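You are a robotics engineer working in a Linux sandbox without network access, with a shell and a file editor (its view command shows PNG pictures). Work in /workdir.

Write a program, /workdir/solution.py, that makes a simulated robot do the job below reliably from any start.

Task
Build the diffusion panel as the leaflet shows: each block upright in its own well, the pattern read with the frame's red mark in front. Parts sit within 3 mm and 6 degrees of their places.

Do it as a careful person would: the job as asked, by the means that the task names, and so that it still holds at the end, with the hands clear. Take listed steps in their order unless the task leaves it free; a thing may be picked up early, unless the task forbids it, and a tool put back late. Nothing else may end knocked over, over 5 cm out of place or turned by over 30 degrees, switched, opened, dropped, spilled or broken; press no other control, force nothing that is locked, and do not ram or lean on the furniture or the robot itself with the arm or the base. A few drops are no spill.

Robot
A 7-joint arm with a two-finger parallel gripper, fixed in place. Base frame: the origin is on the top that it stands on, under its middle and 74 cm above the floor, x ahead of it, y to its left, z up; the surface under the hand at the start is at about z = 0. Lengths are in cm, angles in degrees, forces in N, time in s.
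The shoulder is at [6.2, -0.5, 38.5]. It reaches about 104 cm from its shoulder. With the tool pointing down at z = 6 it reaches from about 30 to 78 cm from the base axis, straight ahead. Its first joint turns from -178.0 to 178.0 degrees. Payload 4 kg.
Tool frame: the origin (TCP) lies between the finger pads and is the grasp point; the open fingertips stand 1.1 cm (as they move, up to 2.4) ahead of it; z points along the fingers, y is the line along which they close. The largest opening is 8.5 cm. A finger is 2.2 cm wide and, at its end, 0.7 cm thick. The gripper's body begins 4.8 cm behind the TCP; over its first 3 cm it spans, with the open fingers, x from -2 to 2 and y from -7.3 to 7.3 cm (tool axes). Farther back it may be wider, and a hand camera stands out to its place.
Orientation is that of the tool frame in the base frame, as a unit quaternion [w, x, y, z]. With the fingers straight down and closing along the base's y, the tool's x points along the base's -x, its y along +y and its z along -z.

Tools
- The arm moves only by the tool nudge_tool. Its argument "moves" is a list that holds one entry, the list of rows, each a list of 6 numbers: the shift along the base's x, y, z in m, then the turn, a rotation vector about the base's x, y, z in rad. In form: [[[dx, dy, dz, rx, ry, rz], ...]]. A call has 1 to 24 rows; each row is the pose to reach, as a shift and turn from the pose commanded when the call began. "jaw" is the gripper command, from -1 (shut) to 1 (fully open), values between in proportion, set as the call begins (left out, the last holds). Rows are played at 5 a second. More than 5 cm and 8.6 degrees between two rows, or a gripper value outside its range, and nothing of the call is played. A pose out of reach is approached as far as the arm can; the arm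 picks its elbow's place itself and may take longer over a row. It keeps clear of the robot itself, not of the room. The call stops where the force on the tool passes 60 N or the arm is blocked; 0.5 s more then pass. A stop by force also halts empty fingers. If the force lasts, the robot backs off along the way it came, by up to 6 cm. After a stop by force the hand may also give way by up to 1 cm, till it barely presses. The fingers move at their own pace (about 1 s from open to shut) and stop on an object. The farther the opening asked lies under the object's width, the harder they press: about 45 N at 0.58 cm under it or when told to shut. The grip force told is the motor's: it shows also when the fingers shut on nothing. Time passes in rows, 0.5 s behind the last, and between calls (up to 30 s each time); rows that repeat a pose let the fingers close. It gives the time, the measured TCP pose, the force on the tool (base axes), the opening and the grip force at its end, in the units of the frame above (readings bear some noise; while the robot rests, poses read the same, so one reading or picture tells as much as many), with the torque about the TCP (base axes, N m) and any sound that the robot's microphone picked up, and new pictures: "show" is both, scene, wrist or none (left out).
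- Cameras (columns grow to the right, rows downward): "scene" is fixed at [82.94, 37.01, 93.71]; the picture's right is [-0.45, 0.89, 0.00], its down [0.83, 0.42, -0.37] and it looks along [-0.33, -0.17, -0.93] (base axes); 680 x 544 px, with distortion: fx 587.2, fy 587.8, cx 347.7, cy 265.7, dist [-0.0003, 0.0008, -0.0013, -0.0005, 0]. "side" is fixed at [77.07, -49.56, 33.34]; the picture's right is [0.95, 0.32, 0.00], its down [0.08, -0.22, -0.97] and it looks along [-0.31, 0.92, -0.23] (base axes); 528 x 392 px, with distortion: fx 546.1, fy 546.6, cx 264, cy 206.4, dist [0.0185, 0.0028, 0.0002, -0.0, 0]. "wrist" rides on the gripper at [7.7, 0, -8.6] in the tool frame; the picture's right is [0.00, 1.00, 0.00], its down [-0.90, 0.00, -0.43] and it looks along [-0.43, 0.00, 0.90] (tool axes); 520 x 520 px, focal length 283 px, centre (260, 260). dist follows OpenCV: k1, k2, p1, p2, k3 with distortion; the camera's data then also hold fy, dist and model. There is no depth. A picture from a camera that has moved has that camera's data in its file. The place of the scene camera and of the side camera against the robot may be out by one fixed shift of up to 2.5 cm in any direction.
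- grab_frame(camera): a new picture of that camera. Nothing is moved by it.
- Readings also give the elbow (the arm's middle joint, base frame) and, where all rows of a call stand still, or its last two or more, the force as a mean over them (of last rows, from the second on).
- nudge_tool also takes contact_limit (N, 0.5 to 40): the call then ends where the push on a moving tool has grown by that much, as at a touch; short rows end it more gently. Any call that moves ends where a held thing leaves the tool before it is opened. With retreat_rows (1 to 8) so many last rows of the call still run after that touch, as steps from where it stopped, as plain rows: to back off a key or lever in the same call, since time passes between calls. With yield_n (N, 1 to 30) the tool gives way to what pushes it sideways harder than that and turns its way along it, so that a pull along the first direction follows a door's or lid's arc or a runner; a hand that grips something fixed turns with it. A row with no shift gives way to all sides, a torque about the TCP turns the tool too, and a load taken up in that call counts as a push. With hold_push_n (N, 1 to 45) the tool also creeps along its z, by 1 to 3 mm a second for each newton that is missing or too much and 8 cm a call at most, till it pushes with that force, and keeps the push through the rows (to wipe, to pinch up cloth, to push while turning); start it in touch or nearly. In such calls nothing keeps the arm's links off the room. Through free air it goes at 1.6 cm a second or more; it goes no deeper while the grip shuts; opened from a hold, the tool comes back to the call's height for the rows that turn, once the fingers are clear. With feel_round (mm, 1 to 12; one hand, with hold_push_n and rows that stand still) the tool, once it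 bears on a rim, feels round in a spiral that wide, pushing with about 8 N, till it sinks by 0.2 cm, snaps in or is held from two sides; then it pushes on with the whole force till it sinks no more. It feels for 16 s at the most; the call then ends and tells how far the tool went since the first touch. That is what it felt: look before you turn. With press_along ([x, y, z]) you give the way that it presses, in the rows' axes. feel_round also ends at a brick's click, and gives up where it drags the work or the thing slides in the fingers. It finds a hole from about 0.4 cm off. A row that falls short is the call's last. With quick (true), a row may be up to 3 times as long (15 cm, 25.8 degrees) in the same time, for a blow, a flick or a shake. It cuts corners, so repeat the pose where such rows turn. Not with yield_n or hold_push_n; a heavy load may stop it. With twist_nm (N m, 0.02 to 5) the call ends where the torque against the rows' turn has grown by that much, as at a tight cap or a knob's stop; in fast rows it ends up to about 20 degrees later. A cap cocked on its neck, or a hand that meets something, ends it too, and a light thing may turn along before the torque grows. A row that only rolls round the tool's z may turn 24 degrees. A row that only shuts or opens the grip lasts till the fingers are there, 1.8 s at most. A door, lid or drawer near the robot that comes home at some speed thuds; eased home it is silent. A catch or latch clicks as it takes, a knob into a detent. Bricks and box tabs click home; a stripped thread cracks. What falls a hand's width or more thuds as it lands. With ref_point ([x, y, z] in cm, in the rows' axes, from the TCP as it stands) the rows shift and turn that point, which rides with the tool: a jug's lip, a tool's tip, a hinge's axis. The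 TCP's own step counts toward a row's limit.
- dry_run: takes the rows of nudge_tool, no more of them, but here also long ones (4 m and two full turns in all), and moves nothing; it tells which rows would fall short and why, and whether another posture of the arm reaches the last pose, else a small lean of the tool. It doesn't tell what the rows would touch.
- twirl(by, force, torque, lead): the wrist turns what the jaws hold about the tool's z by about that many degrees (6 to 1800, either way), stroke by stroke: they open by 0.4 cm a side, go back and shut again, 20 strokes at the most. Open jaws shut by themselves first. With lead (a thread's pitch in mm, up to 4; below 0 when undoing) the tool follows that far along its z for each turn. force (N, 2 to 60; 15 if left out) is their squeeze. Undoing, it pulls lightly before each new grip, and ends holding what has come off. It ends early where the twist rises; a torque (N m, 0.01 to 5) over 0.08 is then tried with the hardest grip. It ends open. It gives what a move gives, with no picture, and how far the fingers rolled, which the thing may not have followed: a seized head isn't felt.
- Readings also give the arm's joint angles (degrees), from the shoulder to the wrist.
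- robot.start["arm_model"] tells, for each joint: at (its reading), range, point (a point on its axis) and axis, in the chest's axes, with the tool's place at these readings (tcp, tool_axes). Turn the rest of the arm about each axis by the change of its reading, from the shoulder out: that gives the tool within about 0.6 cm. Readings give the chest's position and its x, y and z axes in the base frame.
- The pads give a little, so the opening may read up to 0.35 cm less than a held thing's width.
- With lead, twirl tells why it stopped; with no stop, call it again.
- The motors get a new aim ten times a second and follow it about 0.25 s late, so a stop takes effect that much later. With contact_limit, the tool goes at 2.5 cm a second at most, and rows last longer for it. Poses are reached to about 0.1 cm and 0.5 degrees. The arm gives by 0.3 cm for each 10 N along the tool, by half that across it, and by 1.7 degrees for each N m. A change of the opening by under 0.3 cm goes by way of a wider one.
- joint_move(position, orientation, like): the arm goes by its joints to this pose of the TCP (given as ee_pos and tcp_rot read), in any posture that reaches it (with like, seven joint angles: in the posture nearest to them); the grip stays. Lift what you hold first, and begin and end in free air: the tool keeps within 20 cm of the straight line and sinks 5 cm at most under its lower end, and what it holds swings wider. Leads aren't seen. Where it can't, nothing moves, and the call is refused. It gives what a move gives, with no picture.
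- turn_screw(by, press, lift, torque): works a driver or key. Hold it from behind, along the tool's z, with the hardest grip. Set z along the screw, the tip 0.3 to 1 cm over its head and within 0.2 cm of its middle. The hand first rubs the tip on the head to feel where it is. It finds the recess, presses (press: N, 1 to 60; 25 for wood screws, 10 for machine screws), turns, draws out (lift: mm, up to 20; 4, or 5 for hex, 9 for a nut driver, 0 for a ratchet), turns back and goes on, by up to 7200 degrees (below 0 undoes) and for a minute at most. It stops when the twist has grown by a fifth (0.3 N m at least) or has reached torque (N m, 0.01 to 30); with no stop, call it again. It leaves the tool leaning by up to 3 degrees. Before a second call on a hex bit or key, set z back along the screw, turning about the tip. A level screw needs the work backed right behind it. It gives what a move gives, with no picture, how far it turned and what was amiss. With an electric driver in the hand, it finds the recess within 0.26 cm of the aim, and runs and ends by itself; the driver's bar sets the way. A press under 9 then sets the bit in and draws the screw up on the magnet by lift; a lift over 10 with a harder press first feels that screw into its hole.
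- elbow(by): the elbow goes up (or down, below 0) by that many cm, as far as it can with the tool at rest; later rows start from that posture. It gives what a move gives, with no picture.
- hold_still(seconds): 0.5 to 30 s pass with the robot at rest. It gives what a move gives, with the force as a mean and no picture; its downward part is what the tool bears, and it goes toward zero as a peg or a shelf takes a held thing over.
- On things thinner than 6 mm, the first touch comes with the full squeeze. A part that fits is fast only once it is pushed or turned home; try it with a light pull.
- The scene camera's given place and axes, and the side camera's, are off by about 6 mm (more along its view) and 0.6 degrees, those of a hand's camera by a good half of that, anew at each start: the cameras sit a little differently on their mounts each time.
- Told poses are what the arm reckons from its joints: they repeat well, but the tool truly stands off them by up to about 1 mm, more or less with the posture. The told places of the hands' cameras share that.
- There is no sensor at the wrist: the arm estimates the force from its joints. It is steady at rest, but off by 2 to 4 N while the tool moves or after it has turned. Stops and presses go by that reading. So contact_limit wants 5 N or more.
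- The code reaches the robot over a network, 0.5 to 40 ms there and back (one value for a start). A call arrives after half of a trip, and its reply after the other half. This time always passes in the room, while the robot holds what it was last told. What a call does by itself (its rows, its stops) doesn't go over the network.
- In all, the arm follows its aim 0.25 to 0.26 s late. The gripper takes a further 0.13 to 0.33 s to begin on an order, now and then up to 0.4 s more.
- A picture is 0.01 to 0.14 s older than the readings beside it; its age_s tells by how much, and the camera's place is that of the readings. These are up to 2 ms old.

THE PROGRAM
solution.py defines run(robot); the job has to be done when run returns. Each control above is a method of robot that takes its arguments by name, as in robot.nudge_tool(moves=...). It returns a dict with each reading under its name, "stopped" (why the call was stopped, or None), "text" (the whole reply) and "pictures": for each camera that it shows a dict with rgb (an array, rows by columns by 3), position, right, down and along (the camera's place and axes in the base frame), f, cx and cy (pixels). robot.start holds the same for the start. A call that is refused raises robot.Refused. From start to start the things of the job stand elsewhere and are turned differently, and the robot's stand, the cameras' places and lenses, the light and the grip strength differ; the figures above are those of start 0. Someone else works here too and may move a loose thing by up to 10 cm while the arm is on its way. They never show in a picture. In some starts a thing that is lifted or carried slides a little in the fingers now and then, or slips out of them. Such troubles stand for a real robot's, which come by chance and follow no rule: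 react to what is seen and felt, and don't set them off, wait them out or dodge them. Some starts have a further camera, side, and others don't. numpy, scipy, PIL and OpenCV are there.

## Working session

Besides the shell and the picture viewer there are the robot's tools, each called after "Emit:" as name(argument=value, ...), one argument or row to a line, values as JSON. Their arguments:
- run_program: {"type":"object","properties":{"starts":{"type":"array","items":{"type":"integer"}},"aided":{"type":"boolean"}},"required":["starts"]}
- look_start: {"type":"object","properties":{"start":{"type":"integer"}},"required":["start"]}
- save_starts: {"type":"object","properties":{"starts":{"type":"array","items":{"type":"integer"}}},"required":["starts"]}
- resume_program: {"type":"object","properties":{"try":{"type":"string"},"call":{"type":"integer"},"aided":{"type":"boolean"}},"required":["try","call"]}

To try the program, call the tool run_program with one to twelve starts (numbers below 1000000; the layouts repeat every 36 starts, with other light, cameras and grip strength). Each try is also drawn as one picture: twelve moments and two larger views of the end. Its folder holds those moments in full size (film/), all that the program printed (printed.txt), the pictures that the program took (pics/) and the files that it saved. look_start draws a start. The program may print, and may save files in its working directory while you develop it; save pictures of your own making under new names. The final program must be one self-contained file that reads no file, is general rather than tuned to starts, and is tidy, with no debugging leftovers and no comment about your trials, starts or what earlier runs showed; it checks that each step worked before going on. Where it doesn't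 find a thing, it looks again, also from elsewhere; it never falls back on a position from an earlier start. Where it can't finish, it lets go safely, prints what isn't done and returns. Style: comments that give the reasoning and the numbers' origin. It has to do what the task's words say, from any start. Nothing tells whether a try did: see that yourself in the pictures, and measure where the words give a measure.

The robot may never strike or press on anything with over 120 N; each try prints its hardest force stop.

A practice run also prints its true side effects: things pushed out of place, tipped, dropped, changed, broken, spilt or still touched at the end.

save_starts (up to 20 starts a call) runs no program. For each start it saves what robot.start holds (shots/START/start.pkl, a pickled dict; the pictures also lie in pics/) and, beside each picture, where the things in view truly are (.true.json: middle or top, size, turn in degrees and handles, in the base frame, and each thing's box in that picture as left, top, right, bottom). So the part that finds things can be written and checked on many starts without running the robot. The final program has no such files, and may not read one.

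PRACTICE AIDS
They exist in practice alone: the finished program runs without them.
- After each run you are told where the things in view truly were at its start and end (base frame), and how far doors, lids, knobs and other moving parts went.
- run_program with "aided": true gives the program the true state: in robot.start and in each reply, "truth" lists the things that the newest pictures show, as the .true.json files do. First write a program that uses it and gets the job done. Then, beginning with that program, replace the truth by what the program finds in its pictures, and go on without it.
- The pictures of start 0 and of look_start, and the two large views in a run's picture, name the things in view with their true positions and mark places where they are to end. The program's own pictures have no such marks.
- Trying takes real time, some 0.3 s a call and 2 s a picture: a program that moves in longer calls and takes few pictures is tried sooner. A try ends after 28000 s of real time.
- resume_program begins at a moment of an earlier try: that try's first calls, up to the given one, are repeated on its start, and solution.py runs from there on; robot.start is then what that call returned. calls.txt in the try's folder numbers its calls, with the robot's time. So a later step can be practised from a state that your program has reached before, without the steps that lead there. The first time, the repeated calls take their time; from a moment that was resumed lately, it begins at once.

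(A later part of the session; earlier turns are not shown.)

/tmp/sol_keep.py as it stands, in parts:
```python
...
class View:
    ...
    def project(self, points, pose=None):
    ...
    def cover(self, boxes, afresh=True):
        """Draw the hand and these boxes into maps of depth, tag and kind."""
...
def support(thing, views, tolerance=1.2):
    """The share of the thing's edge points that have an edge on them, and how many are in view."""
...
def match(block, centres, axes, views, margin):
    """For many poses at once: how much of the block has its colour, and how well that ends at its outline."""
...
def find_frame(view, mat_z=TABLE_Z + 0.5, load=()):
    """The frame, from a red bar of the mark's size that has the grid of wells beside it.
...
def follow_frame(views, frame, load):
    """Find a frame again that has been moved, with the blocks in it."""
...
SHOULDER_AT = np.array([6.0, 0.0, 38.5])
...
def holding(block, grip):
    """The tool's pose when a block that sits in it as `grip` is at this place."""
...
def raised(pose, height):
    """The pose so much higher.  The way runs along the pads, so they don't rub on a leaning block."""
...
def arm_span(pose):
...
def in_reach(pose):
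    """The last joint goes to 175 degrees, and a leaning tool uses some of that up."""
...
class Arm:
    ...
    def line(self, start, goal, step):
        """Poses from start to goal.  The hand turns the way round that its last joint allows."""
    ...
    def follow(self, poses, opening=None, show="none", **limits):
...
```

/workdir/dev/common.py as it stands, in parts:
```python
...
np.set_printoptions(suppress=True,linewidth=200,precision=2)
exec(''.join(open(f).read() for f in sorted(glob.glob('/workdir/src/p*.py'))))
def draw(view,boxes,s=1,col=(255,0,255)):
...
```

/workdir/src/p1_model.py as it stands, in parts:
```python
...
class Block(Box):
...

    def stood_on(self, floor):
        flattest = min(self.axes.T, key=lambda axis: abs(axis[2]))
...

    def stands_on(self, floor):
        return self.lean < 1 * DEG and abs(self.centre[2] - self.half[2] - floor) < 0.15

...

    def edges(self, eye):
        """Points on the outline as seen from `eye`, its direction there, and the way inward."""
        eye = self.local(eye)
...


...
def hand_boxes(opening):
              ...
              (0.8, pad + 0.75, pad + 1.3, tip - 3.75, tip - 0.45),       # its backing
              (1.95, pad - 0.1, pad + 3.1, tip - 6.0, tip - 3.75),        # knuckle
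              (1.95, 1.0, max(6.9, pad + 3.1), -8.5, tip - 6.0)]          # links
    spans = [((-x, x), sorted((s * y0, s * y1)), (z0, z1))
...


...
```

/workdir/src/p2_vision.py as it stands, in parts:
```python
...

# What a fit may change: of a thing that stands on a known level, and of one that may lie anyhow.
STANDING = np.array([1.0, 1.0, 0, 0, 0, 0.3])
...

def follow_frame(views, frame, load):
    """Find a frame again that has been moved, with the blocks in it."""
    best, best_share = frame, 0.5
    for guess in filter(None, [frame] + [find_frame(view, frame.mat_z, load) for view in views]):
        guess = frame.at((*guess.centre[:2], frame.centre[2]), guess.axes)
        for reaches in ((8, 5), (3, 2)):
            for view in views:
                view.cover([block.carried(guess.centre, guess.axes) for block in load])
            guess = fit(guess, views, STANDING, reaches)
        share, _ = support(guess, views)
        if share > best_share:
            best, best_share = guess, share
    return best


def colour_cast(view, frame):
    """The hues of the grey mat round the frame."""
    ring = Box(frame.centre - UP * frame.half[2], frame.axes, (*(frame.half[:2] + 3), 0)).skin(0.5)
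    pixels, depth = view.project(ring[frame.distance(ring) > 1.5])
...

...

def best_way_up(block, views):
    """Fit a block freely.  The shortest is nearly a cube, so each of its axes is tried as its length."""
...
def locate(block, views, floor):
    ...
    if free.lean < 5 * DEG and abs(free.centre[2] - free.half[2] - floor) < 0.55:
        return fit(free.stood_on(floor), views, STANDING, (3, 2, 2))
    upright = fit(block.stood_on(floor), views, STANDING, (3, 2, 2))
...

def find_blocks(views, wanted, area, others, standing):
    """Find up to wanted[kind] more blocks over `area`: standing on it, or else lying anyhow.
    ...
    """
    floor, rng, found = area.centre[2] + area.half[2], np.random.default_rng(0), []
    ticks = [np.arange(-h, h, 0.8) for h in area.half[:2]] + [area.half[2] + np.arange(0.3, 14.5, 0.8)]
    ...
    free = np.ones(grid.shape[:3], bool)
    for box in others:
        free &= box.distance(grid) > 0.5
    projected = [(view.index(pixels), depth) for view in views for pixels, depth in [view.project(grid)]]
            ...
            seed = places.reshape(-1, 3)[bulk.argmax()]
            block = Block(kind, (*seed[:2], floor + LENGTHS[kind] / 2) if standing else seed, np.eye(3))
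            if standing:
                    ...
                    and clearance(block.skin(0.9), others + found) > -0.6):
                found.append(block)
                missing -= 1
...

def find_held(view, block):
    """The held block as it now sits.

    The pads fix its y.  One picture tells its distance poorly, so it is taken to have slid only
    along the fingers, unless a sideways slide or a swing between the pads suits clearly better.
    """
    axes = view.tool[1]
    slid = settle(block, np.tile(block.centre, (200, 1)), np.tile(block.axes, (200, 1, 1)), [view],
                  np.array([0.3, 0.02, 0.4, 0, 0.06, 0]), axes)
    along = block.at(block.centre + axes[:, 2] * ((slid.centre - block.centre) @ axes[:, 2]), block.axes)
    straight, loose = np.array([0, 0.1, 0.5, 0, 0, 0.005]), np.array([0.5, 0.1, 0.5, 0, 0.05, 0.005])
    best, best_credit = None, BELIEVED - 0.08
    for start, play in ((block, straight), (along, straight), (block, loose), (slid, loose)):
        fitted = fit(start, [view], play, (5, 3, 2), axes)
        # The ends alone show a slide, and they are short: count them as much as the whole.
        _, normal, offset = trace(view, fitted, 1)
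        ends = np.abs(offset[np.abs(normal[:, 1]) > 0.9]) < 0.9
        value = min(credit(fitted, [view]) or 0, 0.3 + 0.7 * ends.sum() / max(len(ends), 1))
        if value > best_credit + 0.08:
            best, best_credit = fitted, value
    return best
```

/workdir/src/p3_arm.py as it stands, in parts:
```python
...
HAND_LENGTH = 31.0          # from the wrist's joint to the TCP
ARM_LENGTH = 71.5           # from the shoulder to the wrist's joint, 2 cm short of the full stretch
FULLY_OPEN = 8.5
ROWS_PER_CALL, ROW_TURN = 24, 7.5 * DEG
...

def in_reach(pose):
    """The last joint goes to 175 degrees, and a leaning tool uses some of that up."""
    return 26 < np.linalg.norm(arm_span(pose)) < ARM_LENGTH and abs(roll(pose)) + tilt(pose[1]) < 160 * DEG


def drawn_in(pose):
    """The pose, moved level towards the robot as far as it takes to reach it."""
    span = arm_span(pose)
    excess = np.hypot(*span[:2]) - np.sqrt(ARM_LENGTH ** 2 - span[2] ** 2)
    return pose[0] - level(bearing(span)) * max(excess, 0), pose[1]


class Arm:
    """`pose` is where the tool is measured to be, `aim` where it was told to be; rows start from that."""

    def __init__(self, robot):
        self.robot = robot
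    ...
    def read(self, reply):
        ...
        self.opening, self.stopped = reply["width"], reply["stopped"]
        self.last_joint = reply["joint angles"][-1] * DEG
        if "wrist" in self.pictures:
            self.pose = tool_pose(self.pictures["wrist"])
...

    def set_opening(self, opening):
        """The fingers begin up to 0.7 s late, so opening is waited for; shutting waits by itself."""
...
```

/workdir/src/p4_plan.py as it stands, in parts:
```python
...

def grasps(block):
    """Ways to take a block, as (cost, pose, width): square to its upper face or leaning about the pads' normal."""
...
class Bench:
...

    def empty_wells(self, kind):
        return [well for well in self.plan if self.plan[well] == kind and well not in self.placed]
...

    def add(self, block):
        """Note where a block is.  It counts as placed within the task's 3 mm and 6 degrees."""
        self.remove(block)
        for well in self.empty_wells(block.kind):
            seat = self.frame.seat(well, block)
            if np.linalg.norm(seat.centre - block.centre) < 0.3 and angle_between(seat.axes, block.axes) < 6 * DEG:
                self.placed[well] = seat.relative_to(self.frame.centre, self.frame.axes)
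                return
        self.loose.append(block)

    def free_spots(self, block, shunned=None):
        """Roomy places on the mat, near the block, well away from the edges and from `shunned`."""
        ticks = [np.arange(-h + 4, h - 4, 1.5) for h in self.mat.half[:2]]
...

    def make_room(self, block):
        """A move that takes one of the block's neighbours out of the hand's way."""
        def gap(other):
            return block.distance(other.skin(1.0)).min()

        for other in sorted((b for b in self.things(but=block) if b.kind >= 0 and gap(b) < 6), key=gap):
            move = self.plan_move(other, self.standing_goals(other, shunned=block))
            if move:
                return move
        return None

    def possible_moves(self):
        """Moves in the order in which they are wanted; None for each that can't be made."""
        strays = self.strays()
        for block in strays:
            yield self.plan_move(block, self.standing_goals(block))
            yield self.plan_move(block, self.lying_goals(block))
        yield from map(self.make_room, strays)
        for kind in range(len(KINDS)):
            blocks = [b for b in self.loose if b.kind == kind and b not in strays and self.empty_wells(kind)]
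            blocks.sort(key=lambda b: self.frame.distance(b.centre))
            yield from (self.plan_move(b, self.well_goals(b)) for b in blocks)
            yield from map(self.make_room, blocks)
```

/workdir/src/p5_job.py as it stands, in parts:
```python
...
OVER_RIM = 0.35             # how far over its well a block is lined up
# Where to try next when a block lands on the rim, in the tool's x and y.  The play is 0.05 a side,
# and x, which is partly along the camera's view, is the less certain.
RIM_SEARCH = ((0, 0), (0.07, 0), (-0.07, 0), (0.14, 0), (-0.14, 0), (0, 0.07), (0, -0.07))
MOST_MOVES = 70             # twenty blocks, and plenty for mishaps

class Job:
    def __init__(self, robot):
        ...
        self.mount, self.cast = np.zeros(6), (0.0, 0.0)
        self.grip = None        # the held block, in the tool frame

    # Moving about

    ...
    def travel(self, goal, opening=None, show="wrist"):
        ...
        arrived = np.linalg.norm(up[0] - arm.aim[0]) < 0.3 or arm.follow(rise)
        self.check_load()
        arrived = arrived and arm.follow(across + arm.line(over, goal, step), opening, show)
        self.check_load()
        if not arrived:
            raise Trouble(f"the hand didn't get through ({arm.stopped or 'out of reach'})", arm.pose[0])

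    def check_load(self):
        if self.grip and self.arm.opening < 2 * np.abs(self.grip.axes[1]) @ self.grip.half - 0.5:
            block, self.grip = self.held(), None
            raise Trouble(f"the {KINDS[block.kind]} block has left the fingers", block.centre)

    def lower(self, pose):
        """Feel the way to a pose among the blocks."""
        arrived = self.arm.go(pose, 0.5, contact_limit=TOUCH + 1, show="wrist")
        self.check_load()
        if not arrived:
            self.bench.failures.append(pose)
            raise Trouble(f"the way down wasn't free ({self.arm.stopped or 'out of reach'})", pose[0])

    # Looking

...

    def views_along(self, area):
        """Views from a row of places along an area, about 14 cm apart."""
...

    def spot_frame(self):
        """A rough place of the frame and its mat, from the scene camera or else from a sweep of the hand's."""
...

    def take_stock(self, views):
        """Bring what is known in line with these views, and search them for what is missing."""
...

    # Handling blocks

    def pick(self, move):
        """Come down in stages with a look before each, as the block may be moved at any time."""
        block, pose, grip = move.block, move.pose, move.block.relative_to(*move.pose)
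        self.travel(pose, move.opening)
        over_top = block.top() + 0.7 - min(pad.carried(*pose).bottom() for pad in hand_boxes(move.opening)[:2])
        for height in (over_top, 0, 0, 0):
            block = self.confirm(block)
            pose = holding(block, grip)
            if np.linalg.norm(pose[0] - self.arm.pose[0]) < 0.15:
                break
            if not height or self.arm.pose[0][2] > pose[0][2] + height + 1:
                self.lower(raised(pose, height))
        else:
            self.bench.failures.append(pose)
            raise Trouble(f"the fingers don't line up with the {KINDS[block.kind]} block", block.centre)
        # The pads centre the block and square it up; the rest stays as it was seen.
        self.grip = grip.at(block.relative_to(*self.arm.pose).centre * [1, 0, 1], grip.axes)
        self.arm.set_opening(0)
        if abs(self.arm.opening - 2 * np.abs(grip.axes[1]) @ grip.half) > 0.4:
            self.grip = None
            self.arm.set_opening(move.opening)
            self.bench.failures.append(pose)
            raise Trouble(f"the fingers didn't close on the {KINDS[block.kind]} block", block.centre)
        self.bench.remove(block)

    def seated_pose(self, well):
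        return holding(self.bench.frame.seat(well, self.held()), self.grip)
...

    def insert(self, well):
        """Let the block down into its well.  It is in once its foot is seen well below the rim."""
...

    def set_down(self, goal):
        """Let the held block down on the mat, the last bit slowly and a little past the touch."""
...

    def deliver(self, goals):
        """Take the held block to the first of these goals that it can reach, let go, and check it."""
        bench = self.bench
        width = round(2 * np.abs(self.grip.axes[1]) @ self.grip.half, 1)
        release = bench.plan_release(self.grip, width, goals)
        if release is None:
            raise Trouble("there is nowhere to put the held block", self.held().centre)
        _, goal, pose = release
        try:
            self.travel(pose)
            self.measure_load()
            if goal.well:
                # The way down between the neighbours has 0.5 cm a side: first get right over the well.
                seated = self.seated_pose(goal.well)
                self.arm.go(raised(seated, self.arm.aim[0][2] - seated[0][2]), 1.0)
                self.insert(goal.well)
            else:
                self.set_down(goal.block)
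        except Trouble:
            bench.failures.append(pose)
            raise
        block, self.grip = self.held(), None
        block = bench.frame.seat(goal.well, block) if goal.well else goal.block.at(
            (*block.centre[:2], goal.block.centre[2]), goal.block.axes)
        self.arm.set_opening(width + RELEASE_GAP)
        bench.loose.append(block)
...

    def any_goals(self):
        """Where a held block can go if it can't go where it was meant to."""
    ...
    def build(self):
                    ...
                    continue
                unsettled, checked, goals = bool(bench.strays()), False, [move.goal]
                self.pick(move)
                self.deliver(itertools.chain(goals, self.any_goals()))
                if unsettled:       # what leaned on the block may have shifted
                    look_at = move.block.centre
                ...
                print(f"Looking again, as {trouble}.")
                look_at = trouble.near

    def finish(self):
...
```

```bash
cd /workdir && cat > /tmp/ed.py <<'P'
def sub(f,a,b,new):
    s=open('/workdir/src/'+f).read(); i=s.index(a); j=s.index(b,i) if b else len(s)
    open('/workdir/src/'+f,'w').write(s[:i]+new+s[j:])
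def rep(f,a,b):
    s=open('/workdir/src/'+f).read(); assert s.count(a)==1,(a,s.count(a))
    open('/workdir/src/'+f,'w').write(s.replace(a,b))
M,V,A,P,J='p1_model.py','p2_vision.py','p3_arm.py','p4_plan.py','p5_job.py'
P
cp /tmp/ed.py dev/ed.py; python3 - <<'E'
exec(open('/workdir/dev/ed.py').read())
sub(M,'    def stood_on','    def stands_on','''    def flat_on(self, floor):
        """The block set down flat at this height, on the face that is lowest."""
        k = np.argmax(np.abs(self.axes[2]))
        up = self.axes[:, k] * np.sign(self.axes[2, k])
        levelling = turn(unit(np.cross(up, UP)) * np.arccos(min(up[2], 1.0)))
        return self.at((*self.centre[:2], floor + self.half[k]), levelling @ self.axes)

''')
rep(M,'''    def edges(self, eye):
        """Points on the wells''','''    def parts(self):
        """What is solid in it: the plate under the wells, and the walls round them."""
        (x, y, z), wall = self.half, (PITCH - WELL) / 2
        parts = [((0, 0, -WELL_DEPTH / 2), (x, y, z - WELL_DEPTH / 2))]
        parts += [(((k - COLUMNS / 2) * PITCH, 0, 0), (wall, y, z)) for k in range(COLUMNS + 1)]
        parts += [((0, (k - ROWS / 2) * PITCH, 0), (x, wall, z)) for k in range(ROWS + 1)]
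        return [Box(self.world(centre), self.axes, half) for centre, half in parts]

    def edges(self, eye):
        """Points on the wells''')
rep(M,'''              (1.95, pad - 0.1, pad + 3.1, tip - 6.0, tip - 3.75),        # knuckle
''','''              (1.95, pad - 0.1, pad + 2.3, tip - 6.0, tip - 3.75),        # its root
              (1.95, pad - 0.1, pad + 3.1, tip - 6.0, tip - 4.35),        # knuckle
''')
sub(V,'def best_way_up','def find_blocks','''def leeway(block, solids):
    """How far a block stands off the nearest solid; infinite if it is deeper in one than a fit can err."""
    slack = 0.45
    gap = clearance(Box(block.centre, block.axes, block.half - slack).skin(0.35), solids)
    return gap - slack if gap > 0 else np.inf


def locate(block, views, solids):
    """Fit a block to several views, in a pose that it can rest in.  Gives its credit and the block.

    A free fit can err by some degrees, so one that lies flat on something is preferred unless it is
    clearly worse.  The short blocks are nearly cubes, so each axis is tried as their length.
    """
    def ways_up(b):
        return [b.at(b.centre, np.roll(b.axes, k, 1)) for k in range(3 if LENGTHS[b.kind] < 1.5 * SIDE else 1)]

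    def merit(b):
        return credit(b, views, 0.8) or 0

    free = max((fit(b, views, ANYHOW, (5, 4, 3, 2)) for b in ways_up(block)), key=merit)
    best, best_merit = free, merit(free) - 0.12 if leeway(free, solids) < 1.0 else 0
    floors = {TABLE_Z} | {round(box.top(), 2) for box in solids if box.distance(block.centre) < 6}
    for start, floor in itertools.product([block] + ways_up(free), floors):
        flat = start.flat_on(floor)
        if abs(flat.top() - start.top()) < 1.2 and angle_between(flat.axes, start.axes) < 20 * DEG:
            flat = fit(flat, views, STANDING)
            value = merit(flat) + 0.03 * flat.stands_on(floor)
            if value > best_merit and leeway(flat, solids) < 0.15:
                best, best_merit = flat, value
    return (credit(best, views) or 0) * (best_merit > 0), best


''')
sub(V,'def find_blocks','    floor, rng, found','''def find_blocks(views, wanted, area, solids, standing, least_credit):
    """Find up to wanted[kind] more blocks over `area`: standing on it, or else lying anyhow.

    Places whose pixels have a block's colour in all views, and belong to no known block, are the
    seeds; round each, many poses are tried.  The views must be covered with the known things.
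    """
''')
rep(V,'    for box in others:\n','    for box in solids:\n')
sub(V,'            block = Block(kind, (*seed[:2]','                found.append(block)','''            belief, block = max((locate(guess, views, solids + found)
                                 for guess in guesses(kind, seed, floor, views, standing, rng)), key=lambda b: b[0])
            witnesses = sum((credit(block, [view]) or 0) > BELIEVED for view in views)
            if belief > least_credit and witnesses >= 2:
''')
rep(V,'def find_blocks','''def guesses(kind, seed, floor, views, standing, rng):
    """The poses round a seed that suit the colours best: upright, flat on any face, and at any slant."""
    block = Block(kind, (*seed[:2], floor + LENGTHS[kind] / 2), np.eye(3))
    play = np.array([0.5, 0.5, 0, 0, 0, 0.2])
    yaws = turn(UP * rng.uniform(0, 90 * DEG, (1200, 1)))
    yield settle(block, block.centre + rng.normal(size=(150, 3)) * play[:3], yaws[:150], views, play, rounds=5)
    if not standing:
        for axes in (yaws @ np.tile(CUBE_TURNS, (50, 1, 1)), Rotation.random(1200, rng).as_matrix()):
            centres = seed + rng.normal(size=(1200, 3)) * LENGTHS[kind] / 6
            yield settle(block, centres, axes, views, 0.7 * ANYHOW, rounds=12)


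def find_blocks''')
sub(V,'def find_held',None,'''def find_held(view, block):
    """The held block as it now sits; None if the picture doesn't tell.

    The pads fix its y.  One picture tells its distance poorly, so it is taken to have slid straight
    down, if at all, unless a sideways slide or a swing between the pads suits far better.
    """
    def rated(start, play):
        fitted = fit(start, [view], np.array(play), axes=axes)
        # The ends alone show a slide, and they are short: count them as much as the whole.
        _, normal, offset = trace(view, fitted, 1)
        ends = np.abs(offset[np.abs(normal[:, 1]) > 0.9]) < 0.9
        return min(credit(fitted, [view]) or 0, 0.3 + 0.7 * ends.sum() / max(len(ends), 1)), fitted

    across = view.tool[1][:, 1]
    down = unit(across * across[2] - UP)
    axes = np.stack([np.cross(across, down), across, down], 1)
    centres, poses = block.centre + down * np.linspace(-0.5, 2.5, 200)[:, None], np.tile(block.axes, (200, 1, 1))
    slid, swung = (settle(block, centres, poses, [view], np.array(play), axes)
                   for play in ([0, 0.02, 0.2, 0, 0, 0], [0.3, 0.02, 0.4, 0, 0.08, 0]))
    straight, loose = [0, 0.1, 0.5, 0, 0, 0.005], [0.5, 0.1, 0.5, 0, 0.05, 0.005]
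    offers = [(value - doubt, fitted)
              for start, play, doubt in ((block, straight, 0), (slid, straight, 0.08), (block, loose, 0.25), (swung, loose, 0.25))
              for value, fitted in [rated(start, play)]]
    value, fitted = max(offers, key=lambda offer: offer[0])
    return fitted if value > 0.55 else None
''')
rep(P,".stood_on(",".flat_on(")
rep(P,'''    def empty_wells''','''    def solids(self):
        """What a block can rest on and can't be in.  The mat's edge is known to about 1 cm."""
        mat = Box(self.mat.centre, self.mat.axes, self.mat.half - [1, 1, 0])
        return [mat, self.leaflet] + self.frame.parts() + self.seated() + self.loose

    def empty_wells''')
E
cat > dev/t7.py <<'P'
# find_held over all measure_load pictures, chained from the pick
exec(open('/workdir/dev/common.py').read())
for n in sys.argv[1:]:
    r=Run(n); g=None; N=[0,0]
    for k,s in r.states.items():
        if s['by']!='measure_load':
            if not s['grip']: g=None
            continue
        j=r.job(k); g=g or j.grip; v=r.view(k,j); b=find_held(v,g.carried(*v.tool)); N[b is None]+=1
        if b is None: print(k,end='? ')
        else:
            g2=b.relative_to(*v.tool); d=g2.centre-g.centre
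            if abs(d[0])>0.04 or abs(d[2])>0.17: print('\n',n,k,'CTOB'[g.kind],d,round(angle_between(g.axes,g2.axes)/DEG,1))
            g=g2
    print('\n',n,N)
P
python3 dev/t7.py 010_start0 010_start35 010_start3 > /tmp/o1 & python3 dev/t7.py 010_start28 010_start9 010_start5 >/tmp/o2; wait; cat /tmp/o1 /tmp/o2 | grep .
```

```text
 010_start0 317 O [-0.17  0.01  0.18] 0.3
 010_start0 344 O [ 0.1  -0.02 -0.06] 0.3
 010_start0 424 B [-0.05  0.    0.06] 0.5
 010_start0 [159, 0]
 010_start35 341 O [-0.21  0.    0.38] 2.2
 010_start35 457 B [ 0.   -0.01  0.24] 0.0
 010_start35 476 B [-0.07  0.01  0.2 ] 1.0
 010_start35 [152, 0]
 010_start3 56 C [0.   0.   0.24] 0.0
 010_start3 147 O [0.   0.   0.61] 0.0
 010_start3 [75, 0]
 010_start28 274 C [0.05 0.01 0.19] 0.0
 010_start28 [137, 0]
 010_start9 200 C [ 0.37 -0.05 -0.32] 5.2
 010_start9 [155, 0]
 010_start5 153 T [-0.5   0.    2.09] 10.6
 010_start5 155 T [-0.06  0.02  0.04] 1.2
 010_start5 [53, 0]
```

```bash
cd /workdir && cat > dev/t8.py <<'P'
exec(open('/workdir/dev/common.py').read())
ims=[]
for spec in sys.argv[1:]:
    n,i=spec.split(':'); i=int(i); r=Run(n)
    k0=max(k for k in r.states if k<i and not r.states[k]['grip']); k1=min(k for k in r.states if k>k0)
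    v=r.view(i); b=r.job(k1).grip.carried(*v.tool); b=fit(b,[v],np.array([0,.1,.5,0,0,.005]),axes=v.tool[1])
    im=draw(v,[],2.5); p,nn,o=trace(v,b,2); u=(v.project(p)[0]+.5)*2.5
    for q,oo in zip(u,o): cv2.circle(im,tuple(q.astype(int).tolist()),2,(0,255,0) if abs(oo)<.9 else (255,0,255),-1)
    ims.append(im[450:1100,350:950]); print(credit(b,[v]),match(b,b.centre[None],b.axes[None],[v],.4))
sheet(ims)
P
python3 dev/t8.py 010_start9:200 010_start0:317 010_start35:341
```

```text
0.62 (array([0.93]), array([0.84]))
0.717391304347826 (array([0.96]), array([0.84]))
0.7 (array([0.97]), array([0.9]))
```

View /workdir/dev/a.png

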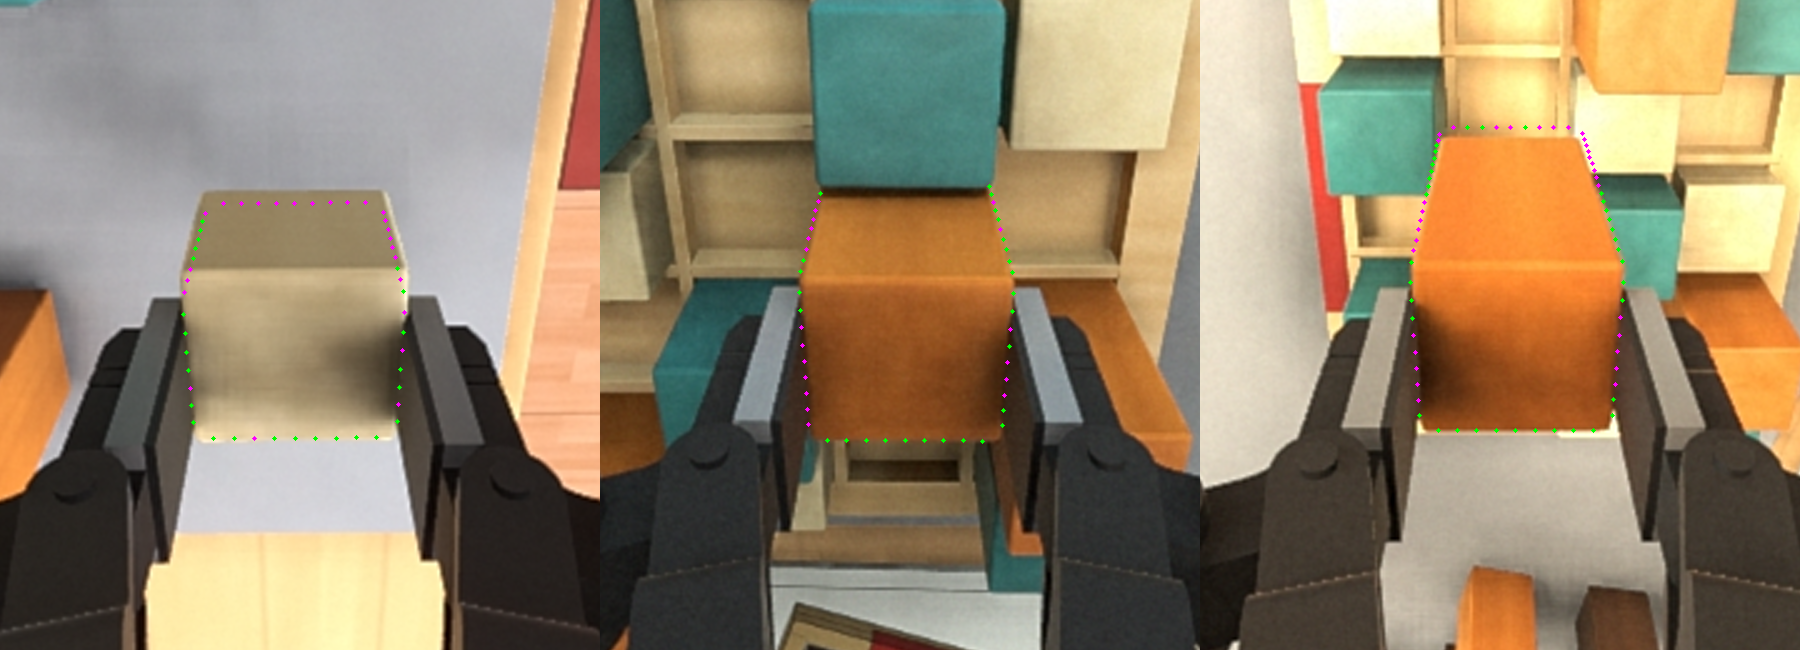

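```bash
cd /workdir && python3 - <<'E'
exec(open('/workdir/dev/ed.py').read())
sub(V,'    straight, loose = [0, 0.1',None,'''    straight, loose = [0, 0.1, 0.5, 0, 0, 0.005], [0.5, 0.1, 0.5, 0, 0.05, 0.005]
    # With the foot hidden, the pads' shade alone can make the block look narrower, and so farther off.
    doubt = 0.25 if support(block, [view])[1] > 0.9 * len(block.edges(view.eye)[0]) else 0.45
    best, best_value = None, 0
    for start, play, penalty in ((block, straight, 0), (slid, straight, 0.08), (block, loose, doubt), (swung, loose, doubt)):
        value, fitted = rated(start, play)
        if value > 0.55 and value - penalty > best_value:
            best, best_value = fitted, value - penalty
    return best
''')

# arm
rep(A,'''ARM_LENGTH = 71.5           # from the shoulder to the wrist's joint, 2 cm short of the full stretch
''','''ARM_BENT, ARM_STRETCHED = 26.5, 71.5    # from the shoulder to the wrist's joint, each 2 cm within its limit
''')
sub(A,'def in_reach','class Arm','''def in_reach(pose):
    """The last joint goes to 175 degrees, and a leaning tool uses some of that up."""
    return (ARM_BENT < np.linalg.norm(arm_span(pose)) < ARM_STRETCHED
            and abs(roll(pose)) + tilt(pose[1]) < 160 * DEG)


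def reachable(pose):
    """The pose, moved level towards the robot or away from it as far as it takes to reach it."""
    span = arm_span(pose)
    out = np.hypot(*span[:2])
    # Right over the shoulder the first joint would have to whirl, so the wrist keeps 15 cm from there.
    least, most = np.sqrt(np.maximum(np.square([ARM_BENT, ARM_STRETCHED]) - span[2] ** 2, 15 ** 2))
    return pose[0] + level(bearing(span)) * (np.clip(out, least, most) - out), pose[1]


''')
rep(A,'''        self.last_joint = reply["joint angles"][-1] * DEG
''','''        self.last_joint, self.elbow = reply["joint angles"][-1] * DEG, np.array(reply["elbow"])
''')
rep(A,'''    def set_opening''','''    def feel_in(self, width):
        """Press the held block lightly on a rim and feel round, so many cm wide, until it sinks."""
        self.read(self.robot.nudge_tool(moves=[[[0.0] * 6] * 3], hold_push_n=8, feel_round=10 * width,
                                        press_along=[0, 0, -1]))
        self.aim = self.pose

    def raise_elbow(self):
        """Passing through a straight wrist swings the elbow out; the reach is reckoned with it up."""
        outward = level(bearing(arm_span(self.pose)))
        if abs(np.cross(outward, self.elbow - SHOULDER_AT)[2]) > 12:
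            self.read(self.robot.elbow(by=30))
            self.track_aim(self.aim)

    def set_opening''')
s=open('/workdir/src/'+J).read().replace('drawn_in','reachable'); open('/workdir/src/'+J,'w').write(s)

# plan
sub(P,'    def add(self','    def free_spots','''    def add(self, block):
        """Note where a block is.  Upright and down on a well's floor, it can only be in its place."""
        self.remove(block)
        for well in self.empty_wells(block.kind):
            seat = self.frame.seat(well, block)
            off = seat.centre - block.centre
            if np.hypot(*off[:2]) < 0.6 and abs(off[2]) < 0.3 and angle_between(seat.axes, block.axes) < 10 * DEG:
                self.placed[well] = seat.relative_to(self.frame.centre, self.frame.axes)
                return
        self.loose.append(block)

''')
sub(P,'    def make_room',None,'''    def make_room(self, block):
        """A move that takes one of the block's neighbours out of the hand's way: a near and tall one."""
        def gap(other):
            return block.distance(other.skin(1.0)).min()

        near = [b for b in self.things(but=block) if b.kind >= 0 and gap(b) < 6 and b.top() > block.top() - 1.5]
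        for other in sorted(near, key=lambda b: gap(b) - 0.1 * b.top()):
            move = self.plan_move(other, self.standing_goals(other, shunned=block))
            if move:
                return move
        return None

    def possible_moves(self):
        """Moves in the order in which they are wanted; None for each that can't be made."""
        strays = self.strays()
        for block in strays:
            yield self.plan_move(block, self.standing_goals(block))
            yield self.plan_move(block, self.lying_goals(block))
        yield from map(self.make_room, strays)
        for kind in range(len(KINDS)):
            blocks = [b for b in self.loose if b.kind == kind and b not in strays and self.empty_wells(kind)]
            moves = filter(None, (self.plan_move(b, self.well_goals(b)) for b in blocks))
            yield min(moves, key=lambda move: move.cost, default=None)
            for block in blocks:    # either the block or its well is hemmed in
                is_free = self.plan_move(block, self.standing_goals(block))
                yield self.make_room(self.well_goals(block)[0].block if is_free else block)
''')

# job
sub(J,'# Where to try next','MOST_MOVES','''FEEL = 0.4                  # how wide to feel for a well; the neighbours stand 0.5 off
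FOOT_SHADE = 0.03           # the shade under a block's rounded foot makes it look so much farther off
''')
rep(J,'''        if not arrived:
            raise Trouble(f"the hand didn't get through ({arm.stopped or 'out of reach'})", arm.pose[0])
''','''        return arrived

    def travel_to(self, pose, opening=None):
        if not self.travel(pose, opening):
            raise Trouble(f"the hand didn't get there ({self.arm.stopped or 'out of reach'})", pose[0])
''')
rep(J,'''        self.check_load()
        arrived = arrived and arm.follow(across''','''        self.check_load()
        if not self.grip:
            arm.raise_elbow()
        arrived = arrived and arm.follow(across''')
sub(J,'    def check_load','    # Looking','''    def check_load(self):
        if self.grip and self.arm.opening < width_in(self.grip) - 0.5:
            block, width, self.grip = self.held(), width_in(self.grip), None
            self.arm.set_opening(width)
            raise Trouble(f"the {KINDS[block.kind]} block has left the fingers", block.centre)

    def lower(self, pose):
        """Feel the way to a pose among the blocks."""
        arrived = self.arm.go(pose, 0.5, contact_limit=TOUCH + 1, show="wrist")
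        self.check_load()
        if not arrived:
            raise Trouble("the way down wasn't free", pose[0])

''')
rep(P,'def grasps(block):','''def width_in(grip):
    """A block's width between the pads, from its pose in the tool frame."""
    return round(2 * np.abs(grip.axes[1]) @ grip.half, 1)


def grasps(block):''')
sub(J,'    def views_along','    def spot_frame','''    def views_along(self, area, offset=0.0):
        """Views from a row of places along an area, about 14 cm apart, `offset` from its middle line."""
        span = max(area.half[0] - 7, 14)
        places = [area.world([s, offset, 0]) for s in np.linspace(-span, span, int(span / 7) + 2)]
        places.sort(key=lambda p: (p - area.centre) @ (area.centre - self.arm.pose[0]))
        return [self.view_of(place - [3, 0, 0], 37) for place in places]

    def views_round(self, place):
        """Views of a place from both sides, from before and behind it, and from above."""
        return [self.view_of(place + [0, side, 0], 27, pitch=pitch * DEG)
                for side, pitch in ((-10, 0), (0, -20), (10, 0), (0, 25), (0, 5))]

''')
sub(J,'    def take_stock','    # Handling blocks','''    def cover(self, views):
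        for view in views:
            view.cover(self.bench.things())

    def search(self, views):
        """Search the views for missing blocks, the surest first, as these hide parts of the others."""
        bench = self.bench
        surroundings = Box(bench.mat.centre, bench.mat.axes, bench.mat.half + [15, 15, 0])
        for standing, least_credit in ((True, 0.8), (False, 0.8), (False, BELIEVED)):
            found = True
            while found and max(self.missing()) > 0:
                self.cover(views)
                found = find_blocks(views, self.missing(), bench.mat if standing else surroundings,
                                    bench.solids(), standing, least_credit)
                for block in found:
                    bench.add(block)

    def take_stock(self, views):
        """Bring what is known in line with these views."""
        bench = self.bench
        self.cover(views)
        if support(bench.frame, views)[1] > 150:
            bench.frame = follow_frame(views, bench.frame, list(bench.placed.values()))
            self.cover(views)
        for block in list(bench.loose):
            if is_in_view(block, views) and (block in bench.strays() or credit(block, views) < 0.85):
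                bench.remove(block)
                belief, block = locate(block, views, bench.solids())
                if belief > 0.72:
                    bench.add(block)
        self.search(views)
        # Deep between tall ones a block is hard to see.  If it is nowhere else, it is still there.
        self.cover(views)
        doubted = {well: bench.placed[well] for well, block in zip(bench.placed, bench.seated())
                   if is_in_view(block, views) and credit(block, views) < 0.35}
        if doubted:
            for block in doubted.values():
                bench.remove(block)
            self.search(views)
            for well, block in doubted.items():
                if self.missing()[block.kind] > 0:
                    bench.placed.setdefault(well, block)

    def look_over(self, place):
        """Look round a place; if a block is then missing, over the whole mat, and then along its edges."""
        mat = self.bench.mat
        self.take_stock(self.views_round(place))
        for margin, offsets in ((0, [0]), (8, [-mat.half[1], mat.half[1]])):
            if max(self.missing()) > 0:
                area = Box(mat.centre, mat.axes, mat.half + margin)
                self.take_stock([view for offset in offsets for view in self.views_along(area, offset)])

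    def watch(self, view):
        """Notice a loose block that has gone from its place, as it may now stand in the hand's way."""
        for block in self.bench.loose:
            if block.tag not in self.queried and is_gone(block, view):
                self.queried.add(block.tag)
                raise Trouble(f"one of the {KINDS[block.kind]} blocks has gone from its place", block.centre)

    def confirm(self, block):
        """See that a block is still where it is thought to be, and measure it more closely."""
        view = self.view()
        play = STANDING if block.stands_on(self.bench.frame.mat_z) else 0.05 * ANYHOW
        fitted = fit(block, [view], play, (6, 3, 2))
        view.cover(self.bench.things(but=block) + [fitted])
        belief = credit(fitted, [view], 1.5)
        if belief is not None and belief < BELIEVED:
            raise Trouble(f"the {KINDS[block.kind]} block isn't where it was", block.centre)
        self.bench.add(fitted)
        self.watch(view)
        return fitted

    def measure_load(self):
        """Measure the held block and the frame in one picture, so that the camera's errors cancel."""
        bench, view = self.bench, self.view()
        self.check_load()
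        block = find_held(view, self.held())
        if block:
            self.grip = block.relative_to(*self.arm.pose)
        if np.all(np.abs(bench.frame.local(self.held().centre)[:2]) < bench.frame.half[:2]):
            view.cover([self.held()], afresh=False)
            frame = fit(bench.frame, [view], np.array([0.1, 0.1, 0, 0, 0, 0.004]))
            share, count = support(frame, [view])
            if share > 0.5:
                bench.frame = frame
            elif count > 40:
                raise Trouble("the frame isn't where it was", frame.centre)

''')
rep(J,'''        self.grip = None        # the held block, in the tool frame
''','''        self.grip = None        # the held block, in the tool frame
        self.queried = set()    # tags of the blocks that have once been looked for on a suspicion
''')
rep(V,'''# What a fit may change''','''def is_in_view(block, views):
    return sum(support(block, [view])[1] >= 12 for view in views) >= 2


def is_gone(block, view):
    """Whether most of the block's place is in view, and shows neither its colour nor its outline."""
    share, count = support(block, [view], 3)
    if count < 0.6 * len(block.edges(view.eye)[0]):
        return False
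    return share < 0.9 and match(block, block.centre[None], block.axes[None], [view], 0.4)[0][0] < 0.4


# What a fit may change''')
sub(V,'def follow_frame','def colour_cast','''def follow_frame(views, frame, load):
    """Fit the frame anew, with the blocks in it; if it is no longer there, search the views for it."""
    best, best_share = frame, 0.5
    for guess in filter(None, itertools.chain([frame], (find_frame(view, frame.mat_z, load) for view in views))):
        guess = frame.at((*guess.centre[:2], frame.centre[2]), guess.axes)
        for reaches in ((6, 4), (3, 2)):
            for view in views:
                view.cover([block.carried(guess.centre, guess.axes) for block in load])
            guess = fit(guess, views, STANDING, reaches)
        share, _ = support(guess, views)
        if share > best_share:
            best, best_share = guess, share
        if share > BELIEVED:
            break
    return best


''')
sub(J,'    def pick','    def seated_pose','''    def pick(self, move):
        """Come down in stages with a look before each, as the block may be moved at any time."""
        block, pose, grip = move.block, move.pose, move.block.relative_to(*move.pose)
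        self.attempt = pose
        self.travel_to(pose, move.opening)
        over_top = block.top() + 0.7 - min(pad.carried(*pose).bottom() for pad in hand_boxes(move.opening)[:2])
        for height in (over_top, 0, 0, 0):
            block = self.confirm(block)
            pose = holding(block, grip)
            if np.linalg.norm(pose[0] - self.arm.pose[0]) < 0.15:
                break
            if not height or self.arm.pose[0][2] > pose[0][2] + height + 1:
                self.lower(raised(pose, height))
        else:
            raise Trouble(f"the fingers don't line up with the {KINDS[block.kind]} block", block.centre)
        # The pads centre the block and square it up; the rest stays as it was seen.
        grip = grip.at(block.relative_to(*self.arm.pose).centre * [1, 0, 1] + [FOOT_SHADE, 0, 0], grip.axes)
        self.arm.set_opening(0)
        if abs(self.arm.opening - width_in(grip)) > 0.4:
            self.arm.set_opening(move.opening)
            self.bench.remove(block)
            raise Trouble(f"the fingers didn't close on the {KINDS[block.kind]} block", block.centre)
        self.bench.remove(block)
        self.grip, self.attempt = grip, None

''')
sub(J,'    def insert','    def set_down','''    def is_sunk(self):
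        """Whether the foot is seen well below the rim; on it, the rounded edges let it sink 0.2."""
        self.measure_load()
        return self.bench.frame.top() - self.held().bottom() > 0.6 * WELL_DEPTH

    def insert(self, well):
        """Let the block down into its well; if it lands on the rim, feel for the opening."""
        arm = self.arm
        for _ in range(3):
            self.line_up(well)
            seated = self.seated_pose(well)
            over = raised(seated, WELL_DEPTH + OVER_RIM)
            arrived = arm.follow([over, over] + arm.line(over, seated, 0.2), contact_limit=TOUCH, show="wrist")
            if self.is_sunk():
                return
            if not arrived:
                arm.feel_in(FEEL)
                if self.is_sunk():
                    return
            arm.go(raised(arm.aim, 0.6), 0.5)
        raise Trouble("the block won't go into its well", self.held().centre)

''')
sub(J,'    def deliver','    def any_goals','''    def deliver(self, goals):
        """Take the held block to the first of these goals that it can reach, let go, and check it."""
        bench, width = self.bench, width_in(self.grip)
        release = bench.plan_release(self.grip, width, goals)
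        if release is None:
            raise Trouble("there is nowhere to put the held block", self.held().centre)
        _, goal, self.attempt = release
        self.travel_to(self.attempt)
        self.measure_load()
        if goal.well:
            # The way down between the neighbours has 0.5 cm a side: first get right over the well.
            seated = self.seated_pose(goal.well)
            self.arm.go(raised(seated, self.arm.aim[0][2] - seated[0][2]), 1.0)
            self.insert(goal.well)
            block = bench.frame.seat(goal.well, self.held())
        else:
            self.set_down(goal.block)
            block = goal.block.at((*self.held().centre[:2], goal.block.centre[2]), goal.block.axes)
        self.grip = self.attempt = None
        self.arm.set_opening(width + RELEASE_GAP)
        bench.loose.append(block)
        self.arm.go(self.clear_above(self.arm.aim), 1.5, show="wrist")
        self.confirm(block)

''')
rep(J,'''        self.queried = set()''','''        self.attempt = None     # the tool's pose that the present step is after
        self.queried = set()''')
rep(J,'''                unsettled, checked, goals = bool(bench.strays()), False, [move.goal]
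''','''                checked, goals = False, [move.goal]
''')
rep(J,'''                if unsettled:       # what''','''                if bench.strays():  # what''')
rep(J,'''                look_at = trouble.near
''','''                if self.attempt:
                    bench.failures.append(self.attempt)
                look_at, self.attempt = trouble.near, None
''')
rep(J,'''            block, width, self.grip = self.held(), width_in(self.grip), None
''','''            block, width = self.held(), width_in(self.grip)
            self.grip = self.attempt = None
''')
E
grep -n "ARM_LENGTH\|stood_on\|RIM_SEARCH" src/*
```

```text
(no output)
```

```bash
cd /workdir && cat > dev/t9.py <<'P'
exec(open('/workdir/dev/common.py').read())
def B(b): return f'{"CTOB"[b.kind]}{b.centre} l{b.lean/DEG:.0f}'
def events(r):
    ev=[];cur=[]
    for k,s in r.states.items():
        if s['by']=='view_of' and not (cur and s['plan'] and ([x[5] for x in s['loose']]!=[x[5] for x in r.states[cur[0]]['loose']] or len(cur)==5 and r.log[cur[0]][2]['ee_pos'][2]<28)): cur.append(k)
        else:
            if cur: ev.append(cur)
            cur=[k] if s['by']=='view_of' else []
    return ev+([cur] if cur else [])
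def stock(r,ev):
    if r.states[ev[0]]['plan']: j=r.job(ev[0])
    else: j=r.job(min(k for k,s in r.states.items() if s['plan'])); j.bench.loose=[]
    views=[r.view(k,j) for k in ev]
    if j.grip:
        for v in views: h=j.grip.carried(*v.tool); v.hand.append(Box(h.centre,h.axes,h.half+.3))
    n0=len(j.bench.placed); t=time.time(); j.take_stock(views); t=time.time()-t
    known=j.bench.things()[2:]+([j.grip.carried(*views[-1].tool)] if j.grip else []); bad=[]
    for x in {tuple(x['centre']):x for k in (ev[-1:] if j.grip else ev) for x in r.log[k][2].get('truth',[]) if x['name']=='panel block'}.values():
        b=min(known,key=lambda b:np.linalg.norm(b.centre-x['centre']))
        if np.linalg.norm(b.centre-x['centre'])>0.35 or abs(b.lean/DEG-min(x['tilt'],180-x['tilt']))>4: bad.append((x['centre'],x['tilt'],B(b)))
    print(r.dir[14:],ev[0],len(ev),f'{t:.0f}s',j.missing(),n0,len(j.bench.placed),[B(b) for b in j.bench.strays()],bad or '',flush=True)
    return j,views
if __name__=='__main__':
    for spec in sys.argv[1:]:
        n,*lim=spec.split(':'); r=Run(n)
        for ev in events(r):
            if len(ev)>=4 and (not lim or int(lim[0])<=ev[0]<=int(lim[-1])):
                j,views=stock(r,ev)
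                if len(lim)==1: sheet([draw(v,j.bench.things()[2:]) for v in views])
P
(python3 dev/replay.py runs/008_start17; python3 dev/replay.py runs/008_start3 130; python3 dev/replay.py runs/008_start1 100) 2>&1 | grep runs/ & (python3 dev/replay.py runs/008_start35 330; python3 dev/replay.py runs/008_start21 60 ) 2>&1 | grep runs/; wait;  python3 dev/t9.py 010_start0:0:215 010_start35 010_start3 008_start17 > /tmp/o1 2>&1 & python3 dev/t9.py 010_start28 010_start9:0:470 010_start5:0:100 008_start35 008_start3 008_start1 008_start21 >/tmp/o2 2>&1; wait; cat /tmp/o1 /tmp/o2 | cut -c1-260
```

```text
runs/008_start35 255 330
runs/008_start21 45 60
runs/008_start17 618 802
runs/008_start3 98 130
runs/008_start1 74 100
010_start0 2 9 11s [0, 0, 0, 0] 0 0 [] 
010_start0 157 5 1s [0, 0, 0, 0] 9 9 [] 
010_start0 193 5 1s [0, 0, 0, 0] 8 9 [] 
010_start0 215 5 2s [0, 0, 0, 0] 7 8 [] 
010_start35 2 9 12s [0, 0, 1, 0] 0 0 [] [([53.6, -3.9, 4.4], 0, 'T[52.35  2.01  3.35] l0')]
010_start35 13 5 5s [0, 0, 1, 0] 0 0 [] [([53.6, -3.9, 4.4], 0, 'T[52.35  2.02  3.35] l0')]
010_start35 18 7 1s [0, 0, 0, 0] 0 0 [] 
010_start35 139 5 1s [0, 0, 0, 0] 7 7 [] 
010_start35 210 5 1s [0, 0, 0, 0] 9 9 [] 
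010_start35 246 5 1s [0, 0, 0, 0] 9 9 [] 
010_start35 336 5 1s [0, 0, 0, 0] 12 12 [] 
010_start35 353 5 1s [0, 0, 0, 0] 13 13 [] 
010_start35 365 5 1s [0, 0, 0, 0] 13 13 [] 
010_start35 451 5 1s [0, 0, 0, 0] 17 17 [] 
010_start35 493 5 13s [0, 0, 0, 0] 20 20 [] 
010_start3 2 9 8s [0, 0, 0, 0] 0 0 [] 
010_start3 16 5 1s [0, 0, 0, 0] 0 0 [] 
010_start3 171 5 2s [0, 0, 0, 0] 12 12 [] 
010_start3 249 5 5s [0, 0, 0, 0] 17 17 ['B[38.62 58.71  2.74] l90'] 
010_start3 265 5 0s [0, 0, 0, 0] 17 17 [] 
010_start3 303 5 3s [0, 0, 0, 0] 20 20 [] 
008_start17 2 9 15s [0, 0, 0, 0] 0 0 [] 
008_start17 17 5 1s [0, 0, 0, 0] 0 0 [] 
008_start17 33 5 1s [0, 0, 0, 0] 0 0 [] 
008_start17 193 5 1s [0, 0, 0, 0] 6 6 [] 
008_start17 250 5 1s [0, 0, 0, 0] 6 6 [] 
008_start17 268 5 1s [0, 0, 0, 0] 6 6 [] 
008_start17 283 5 1s [0, 0, 0, 0] 7 7 [] 
008_start17 416 5 1s [0, 0, 0, 0] 10 10 [] 
008_start17 473 5 1s [0, 0, 0, 0] 9 10 [] [([35.4, 30.8, 17.8], 5, 'O[35.38 30.84 17.75] l9')]
008_start17 495 5 1s [0, 0, 0, 0] 9 9 [] 
008_start17 613 5 1s [0, 0, 0, 0] 12 12 [] [([44.0, 22.9, 16.0], 3, 'O[43.86 23.01 15.7 ] l6')]
008_start17 619 5 1s [0, 0, 0, 0] 12 12 [] [([43.2, 23.1, 15.9], 1, 'O[43.15 23.15 15.73] l6')]
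008_start17 636 5 1s [0, 0, 0, 0] 12 12 [] 
008_start17 669 5 2s [0, 0, 0, 0] 14 14 ['O[ 55.76 -14.64   2.41] l80'] [([53.0, 22.9, 4.9], 0, 'T[52.93 23.23  4.8 ] l0'), ([44.8, 22.8, 3.9], 0, 'C[44.73 23.17  3.8 ] l0'), ([40.7, 18.7, 4.9], 0, 'T[40.65 19.04  4.8 ] l0'), ([44.8, 18.7, 5.9], 0, 'O[44.75 19
008_start17 686 5 0s [0, 0, 0, 0] 14 14 [] 
008_start17 697 5 1s [0, 0, 0, 0] 14 14 [] 
008_start17 764 5 1s [0, 0, 0, 0] 18 18 [] 
008_start17 797 5 5s [0, 0, 0, 0] 20 20 [] 
010_start28 2 9 13s [0, 0, 0, 0] 0 0 [] 
010_start28 14 5 2s [0, 0, 0, 0] 0 0 [] 
010_start28 60 5 2s [0, 0, 0, 0] 2 2 [] 
010_start28 186 5 1s [0, 0, 0, 0] 9 9 [] 
010_start28 222 5 1s [0, 0, 0, 0] 8 9 [] 
010_start28 244 5 1s [0, 0, 0, 0] 8 8 [] 
010_start28 260 5 1s [0, 0, 0, 0] 5 7 [] 
010_start28 280 5 1s [0, 0, 0, 0] 5 6 [] 
010_start28 475 5 12s [0, 0, 0, 0] 20 20 [] 
010_start9 2 9 8s [0, 0, 0, 0] 0 0 [] 
010_start9 148 5 1s [0, 0, 0, 0] 9 9 [] 
010_start9 184 5 2s [0, 0, 0, 0] 7 9 [] 
010_start9 206 5 1s [0, 0, 0, 0] 8 8 ['C[60.82 -0.49  2.73] l89'] 
010_start9 222 5 49s [0, 0, 0, 0] 3 2 ['T[44.77 27.04  5.92] l0', 'T[40.68 18.78  5.92] l0', 'T[52.96 22.89  5.92] l0', 'C[40.46 27.28  4.22] l90', 'C[53.03 18.82  3.96] l5', 'C[60.82 -0.49  2.73] l89'] [([44.8, 27.0, 4.9], 0, 'T[44.77 27.04  5.92] l0'), ([40.
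010_start9 238 5 1s [0, 0, 0, 0] 6 6 [] 
010_start9 346 5 1s [0, 0, 0, 0] 12 12 [] 
010_start9 439 5 1s [0, 0, 0, 0] 17 17 [] 
010_start9 446 5 55s [2, 0, 0, 0] 5 5 ['B[40.58 22.85  7.92] l0', 'B[44.67 31.1   7.92] l0', 'O[44.74 18.87  6.92] l0', 'O[48.86 35.28  6.92] l0', 'O[52.9  27.01  6.92] l0', 'O[48.77 22.93  6.92] l0', 'T[44.77 27.07  5.92] l0', 'T[52.96 22.91  5.92] l0', 'T[40
010_start9 454 7 18s [1, 0, 0, 0] 15 16 [] [([44.8, 22.9, 3.9], 0, 'T[44.72 27.03  4.92] l0')]
010_start5 3 9 21s [0, 0, 0, 0] 0 0 ['B[53.03 59.39  4.5 ] l0'] [([53.0, 59.3, 5.4], 0, 'B[53.03 59.39  4.5 ] l0')]
008_start35 2 9 16s [0, 0, 1, 0] 0 0 [] [([53.6, -3.9, 4.4], 0, 'T[52.36  2.01  3.35] l0')]
008_start35 13 5 4s [0, 0, 1, 0] 0 0 [] [([53.6, -3.9, 4.4], 0, 'T[52.36  2.01  3.35] l0')]
008_start35 18 7 2s [0, 0, 0, 0] 0 0 [] 
008_start35 180 5 1s [0, 0, 0, 0] 9 9 ['T[56.21 43.43  2.65] l90'] 
008_start35 186 5 1s [0, 0, 0, 0] 9 9 ['T[56.22 43.44  2.65] l90'] 
008_start35 192 5 1s [0, 0, 0, 0] 9 9 ['T[56.23 43.44  2.65] l90'] 
008_start35 200 5 1s [0, 0, 0, 0] 9 9 ['T[56.22 43.43  2.65] l90'] 
008_start35 206 5 1s [0, 0, 0, 0] 9 9 ['T[56.22 43.43  2.65] l90'] 
008_start35 223 5 0s [0, 0, 0, 0] 9 9 [] 
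008_start3 2 9 8s [0, 0, 0, 0] 0 0 [] 
008_start3 30 5 1s [0, 0, 0, 0] 1 1 [] 
008_start3 96 5 1s [0, 0, 0, 0] 5 5 ['T[42.54  5.98  2.67] l90'] 
008_start3 102 5 3s [0, 0, 0, 0] 5 5 ['T[42.58  5.98  2.67] l90'] 
008_start3 111 6 1s [0, 0, 0, 0] 5 5 ['T[42.56  5.96  2.67] l90'] 
008_start1 2 9 8s [0, 0, 0, 0] 0 0 [] 
008_start1 59 5 1s [0, 0, 0, 0] 3 3 [] 
008_start21 2 9 8s [0, 0, 0, 0] 0 0 [] 
008_start21 24 5 1s [0, 0, 0, 0] 0 0 [] 
```

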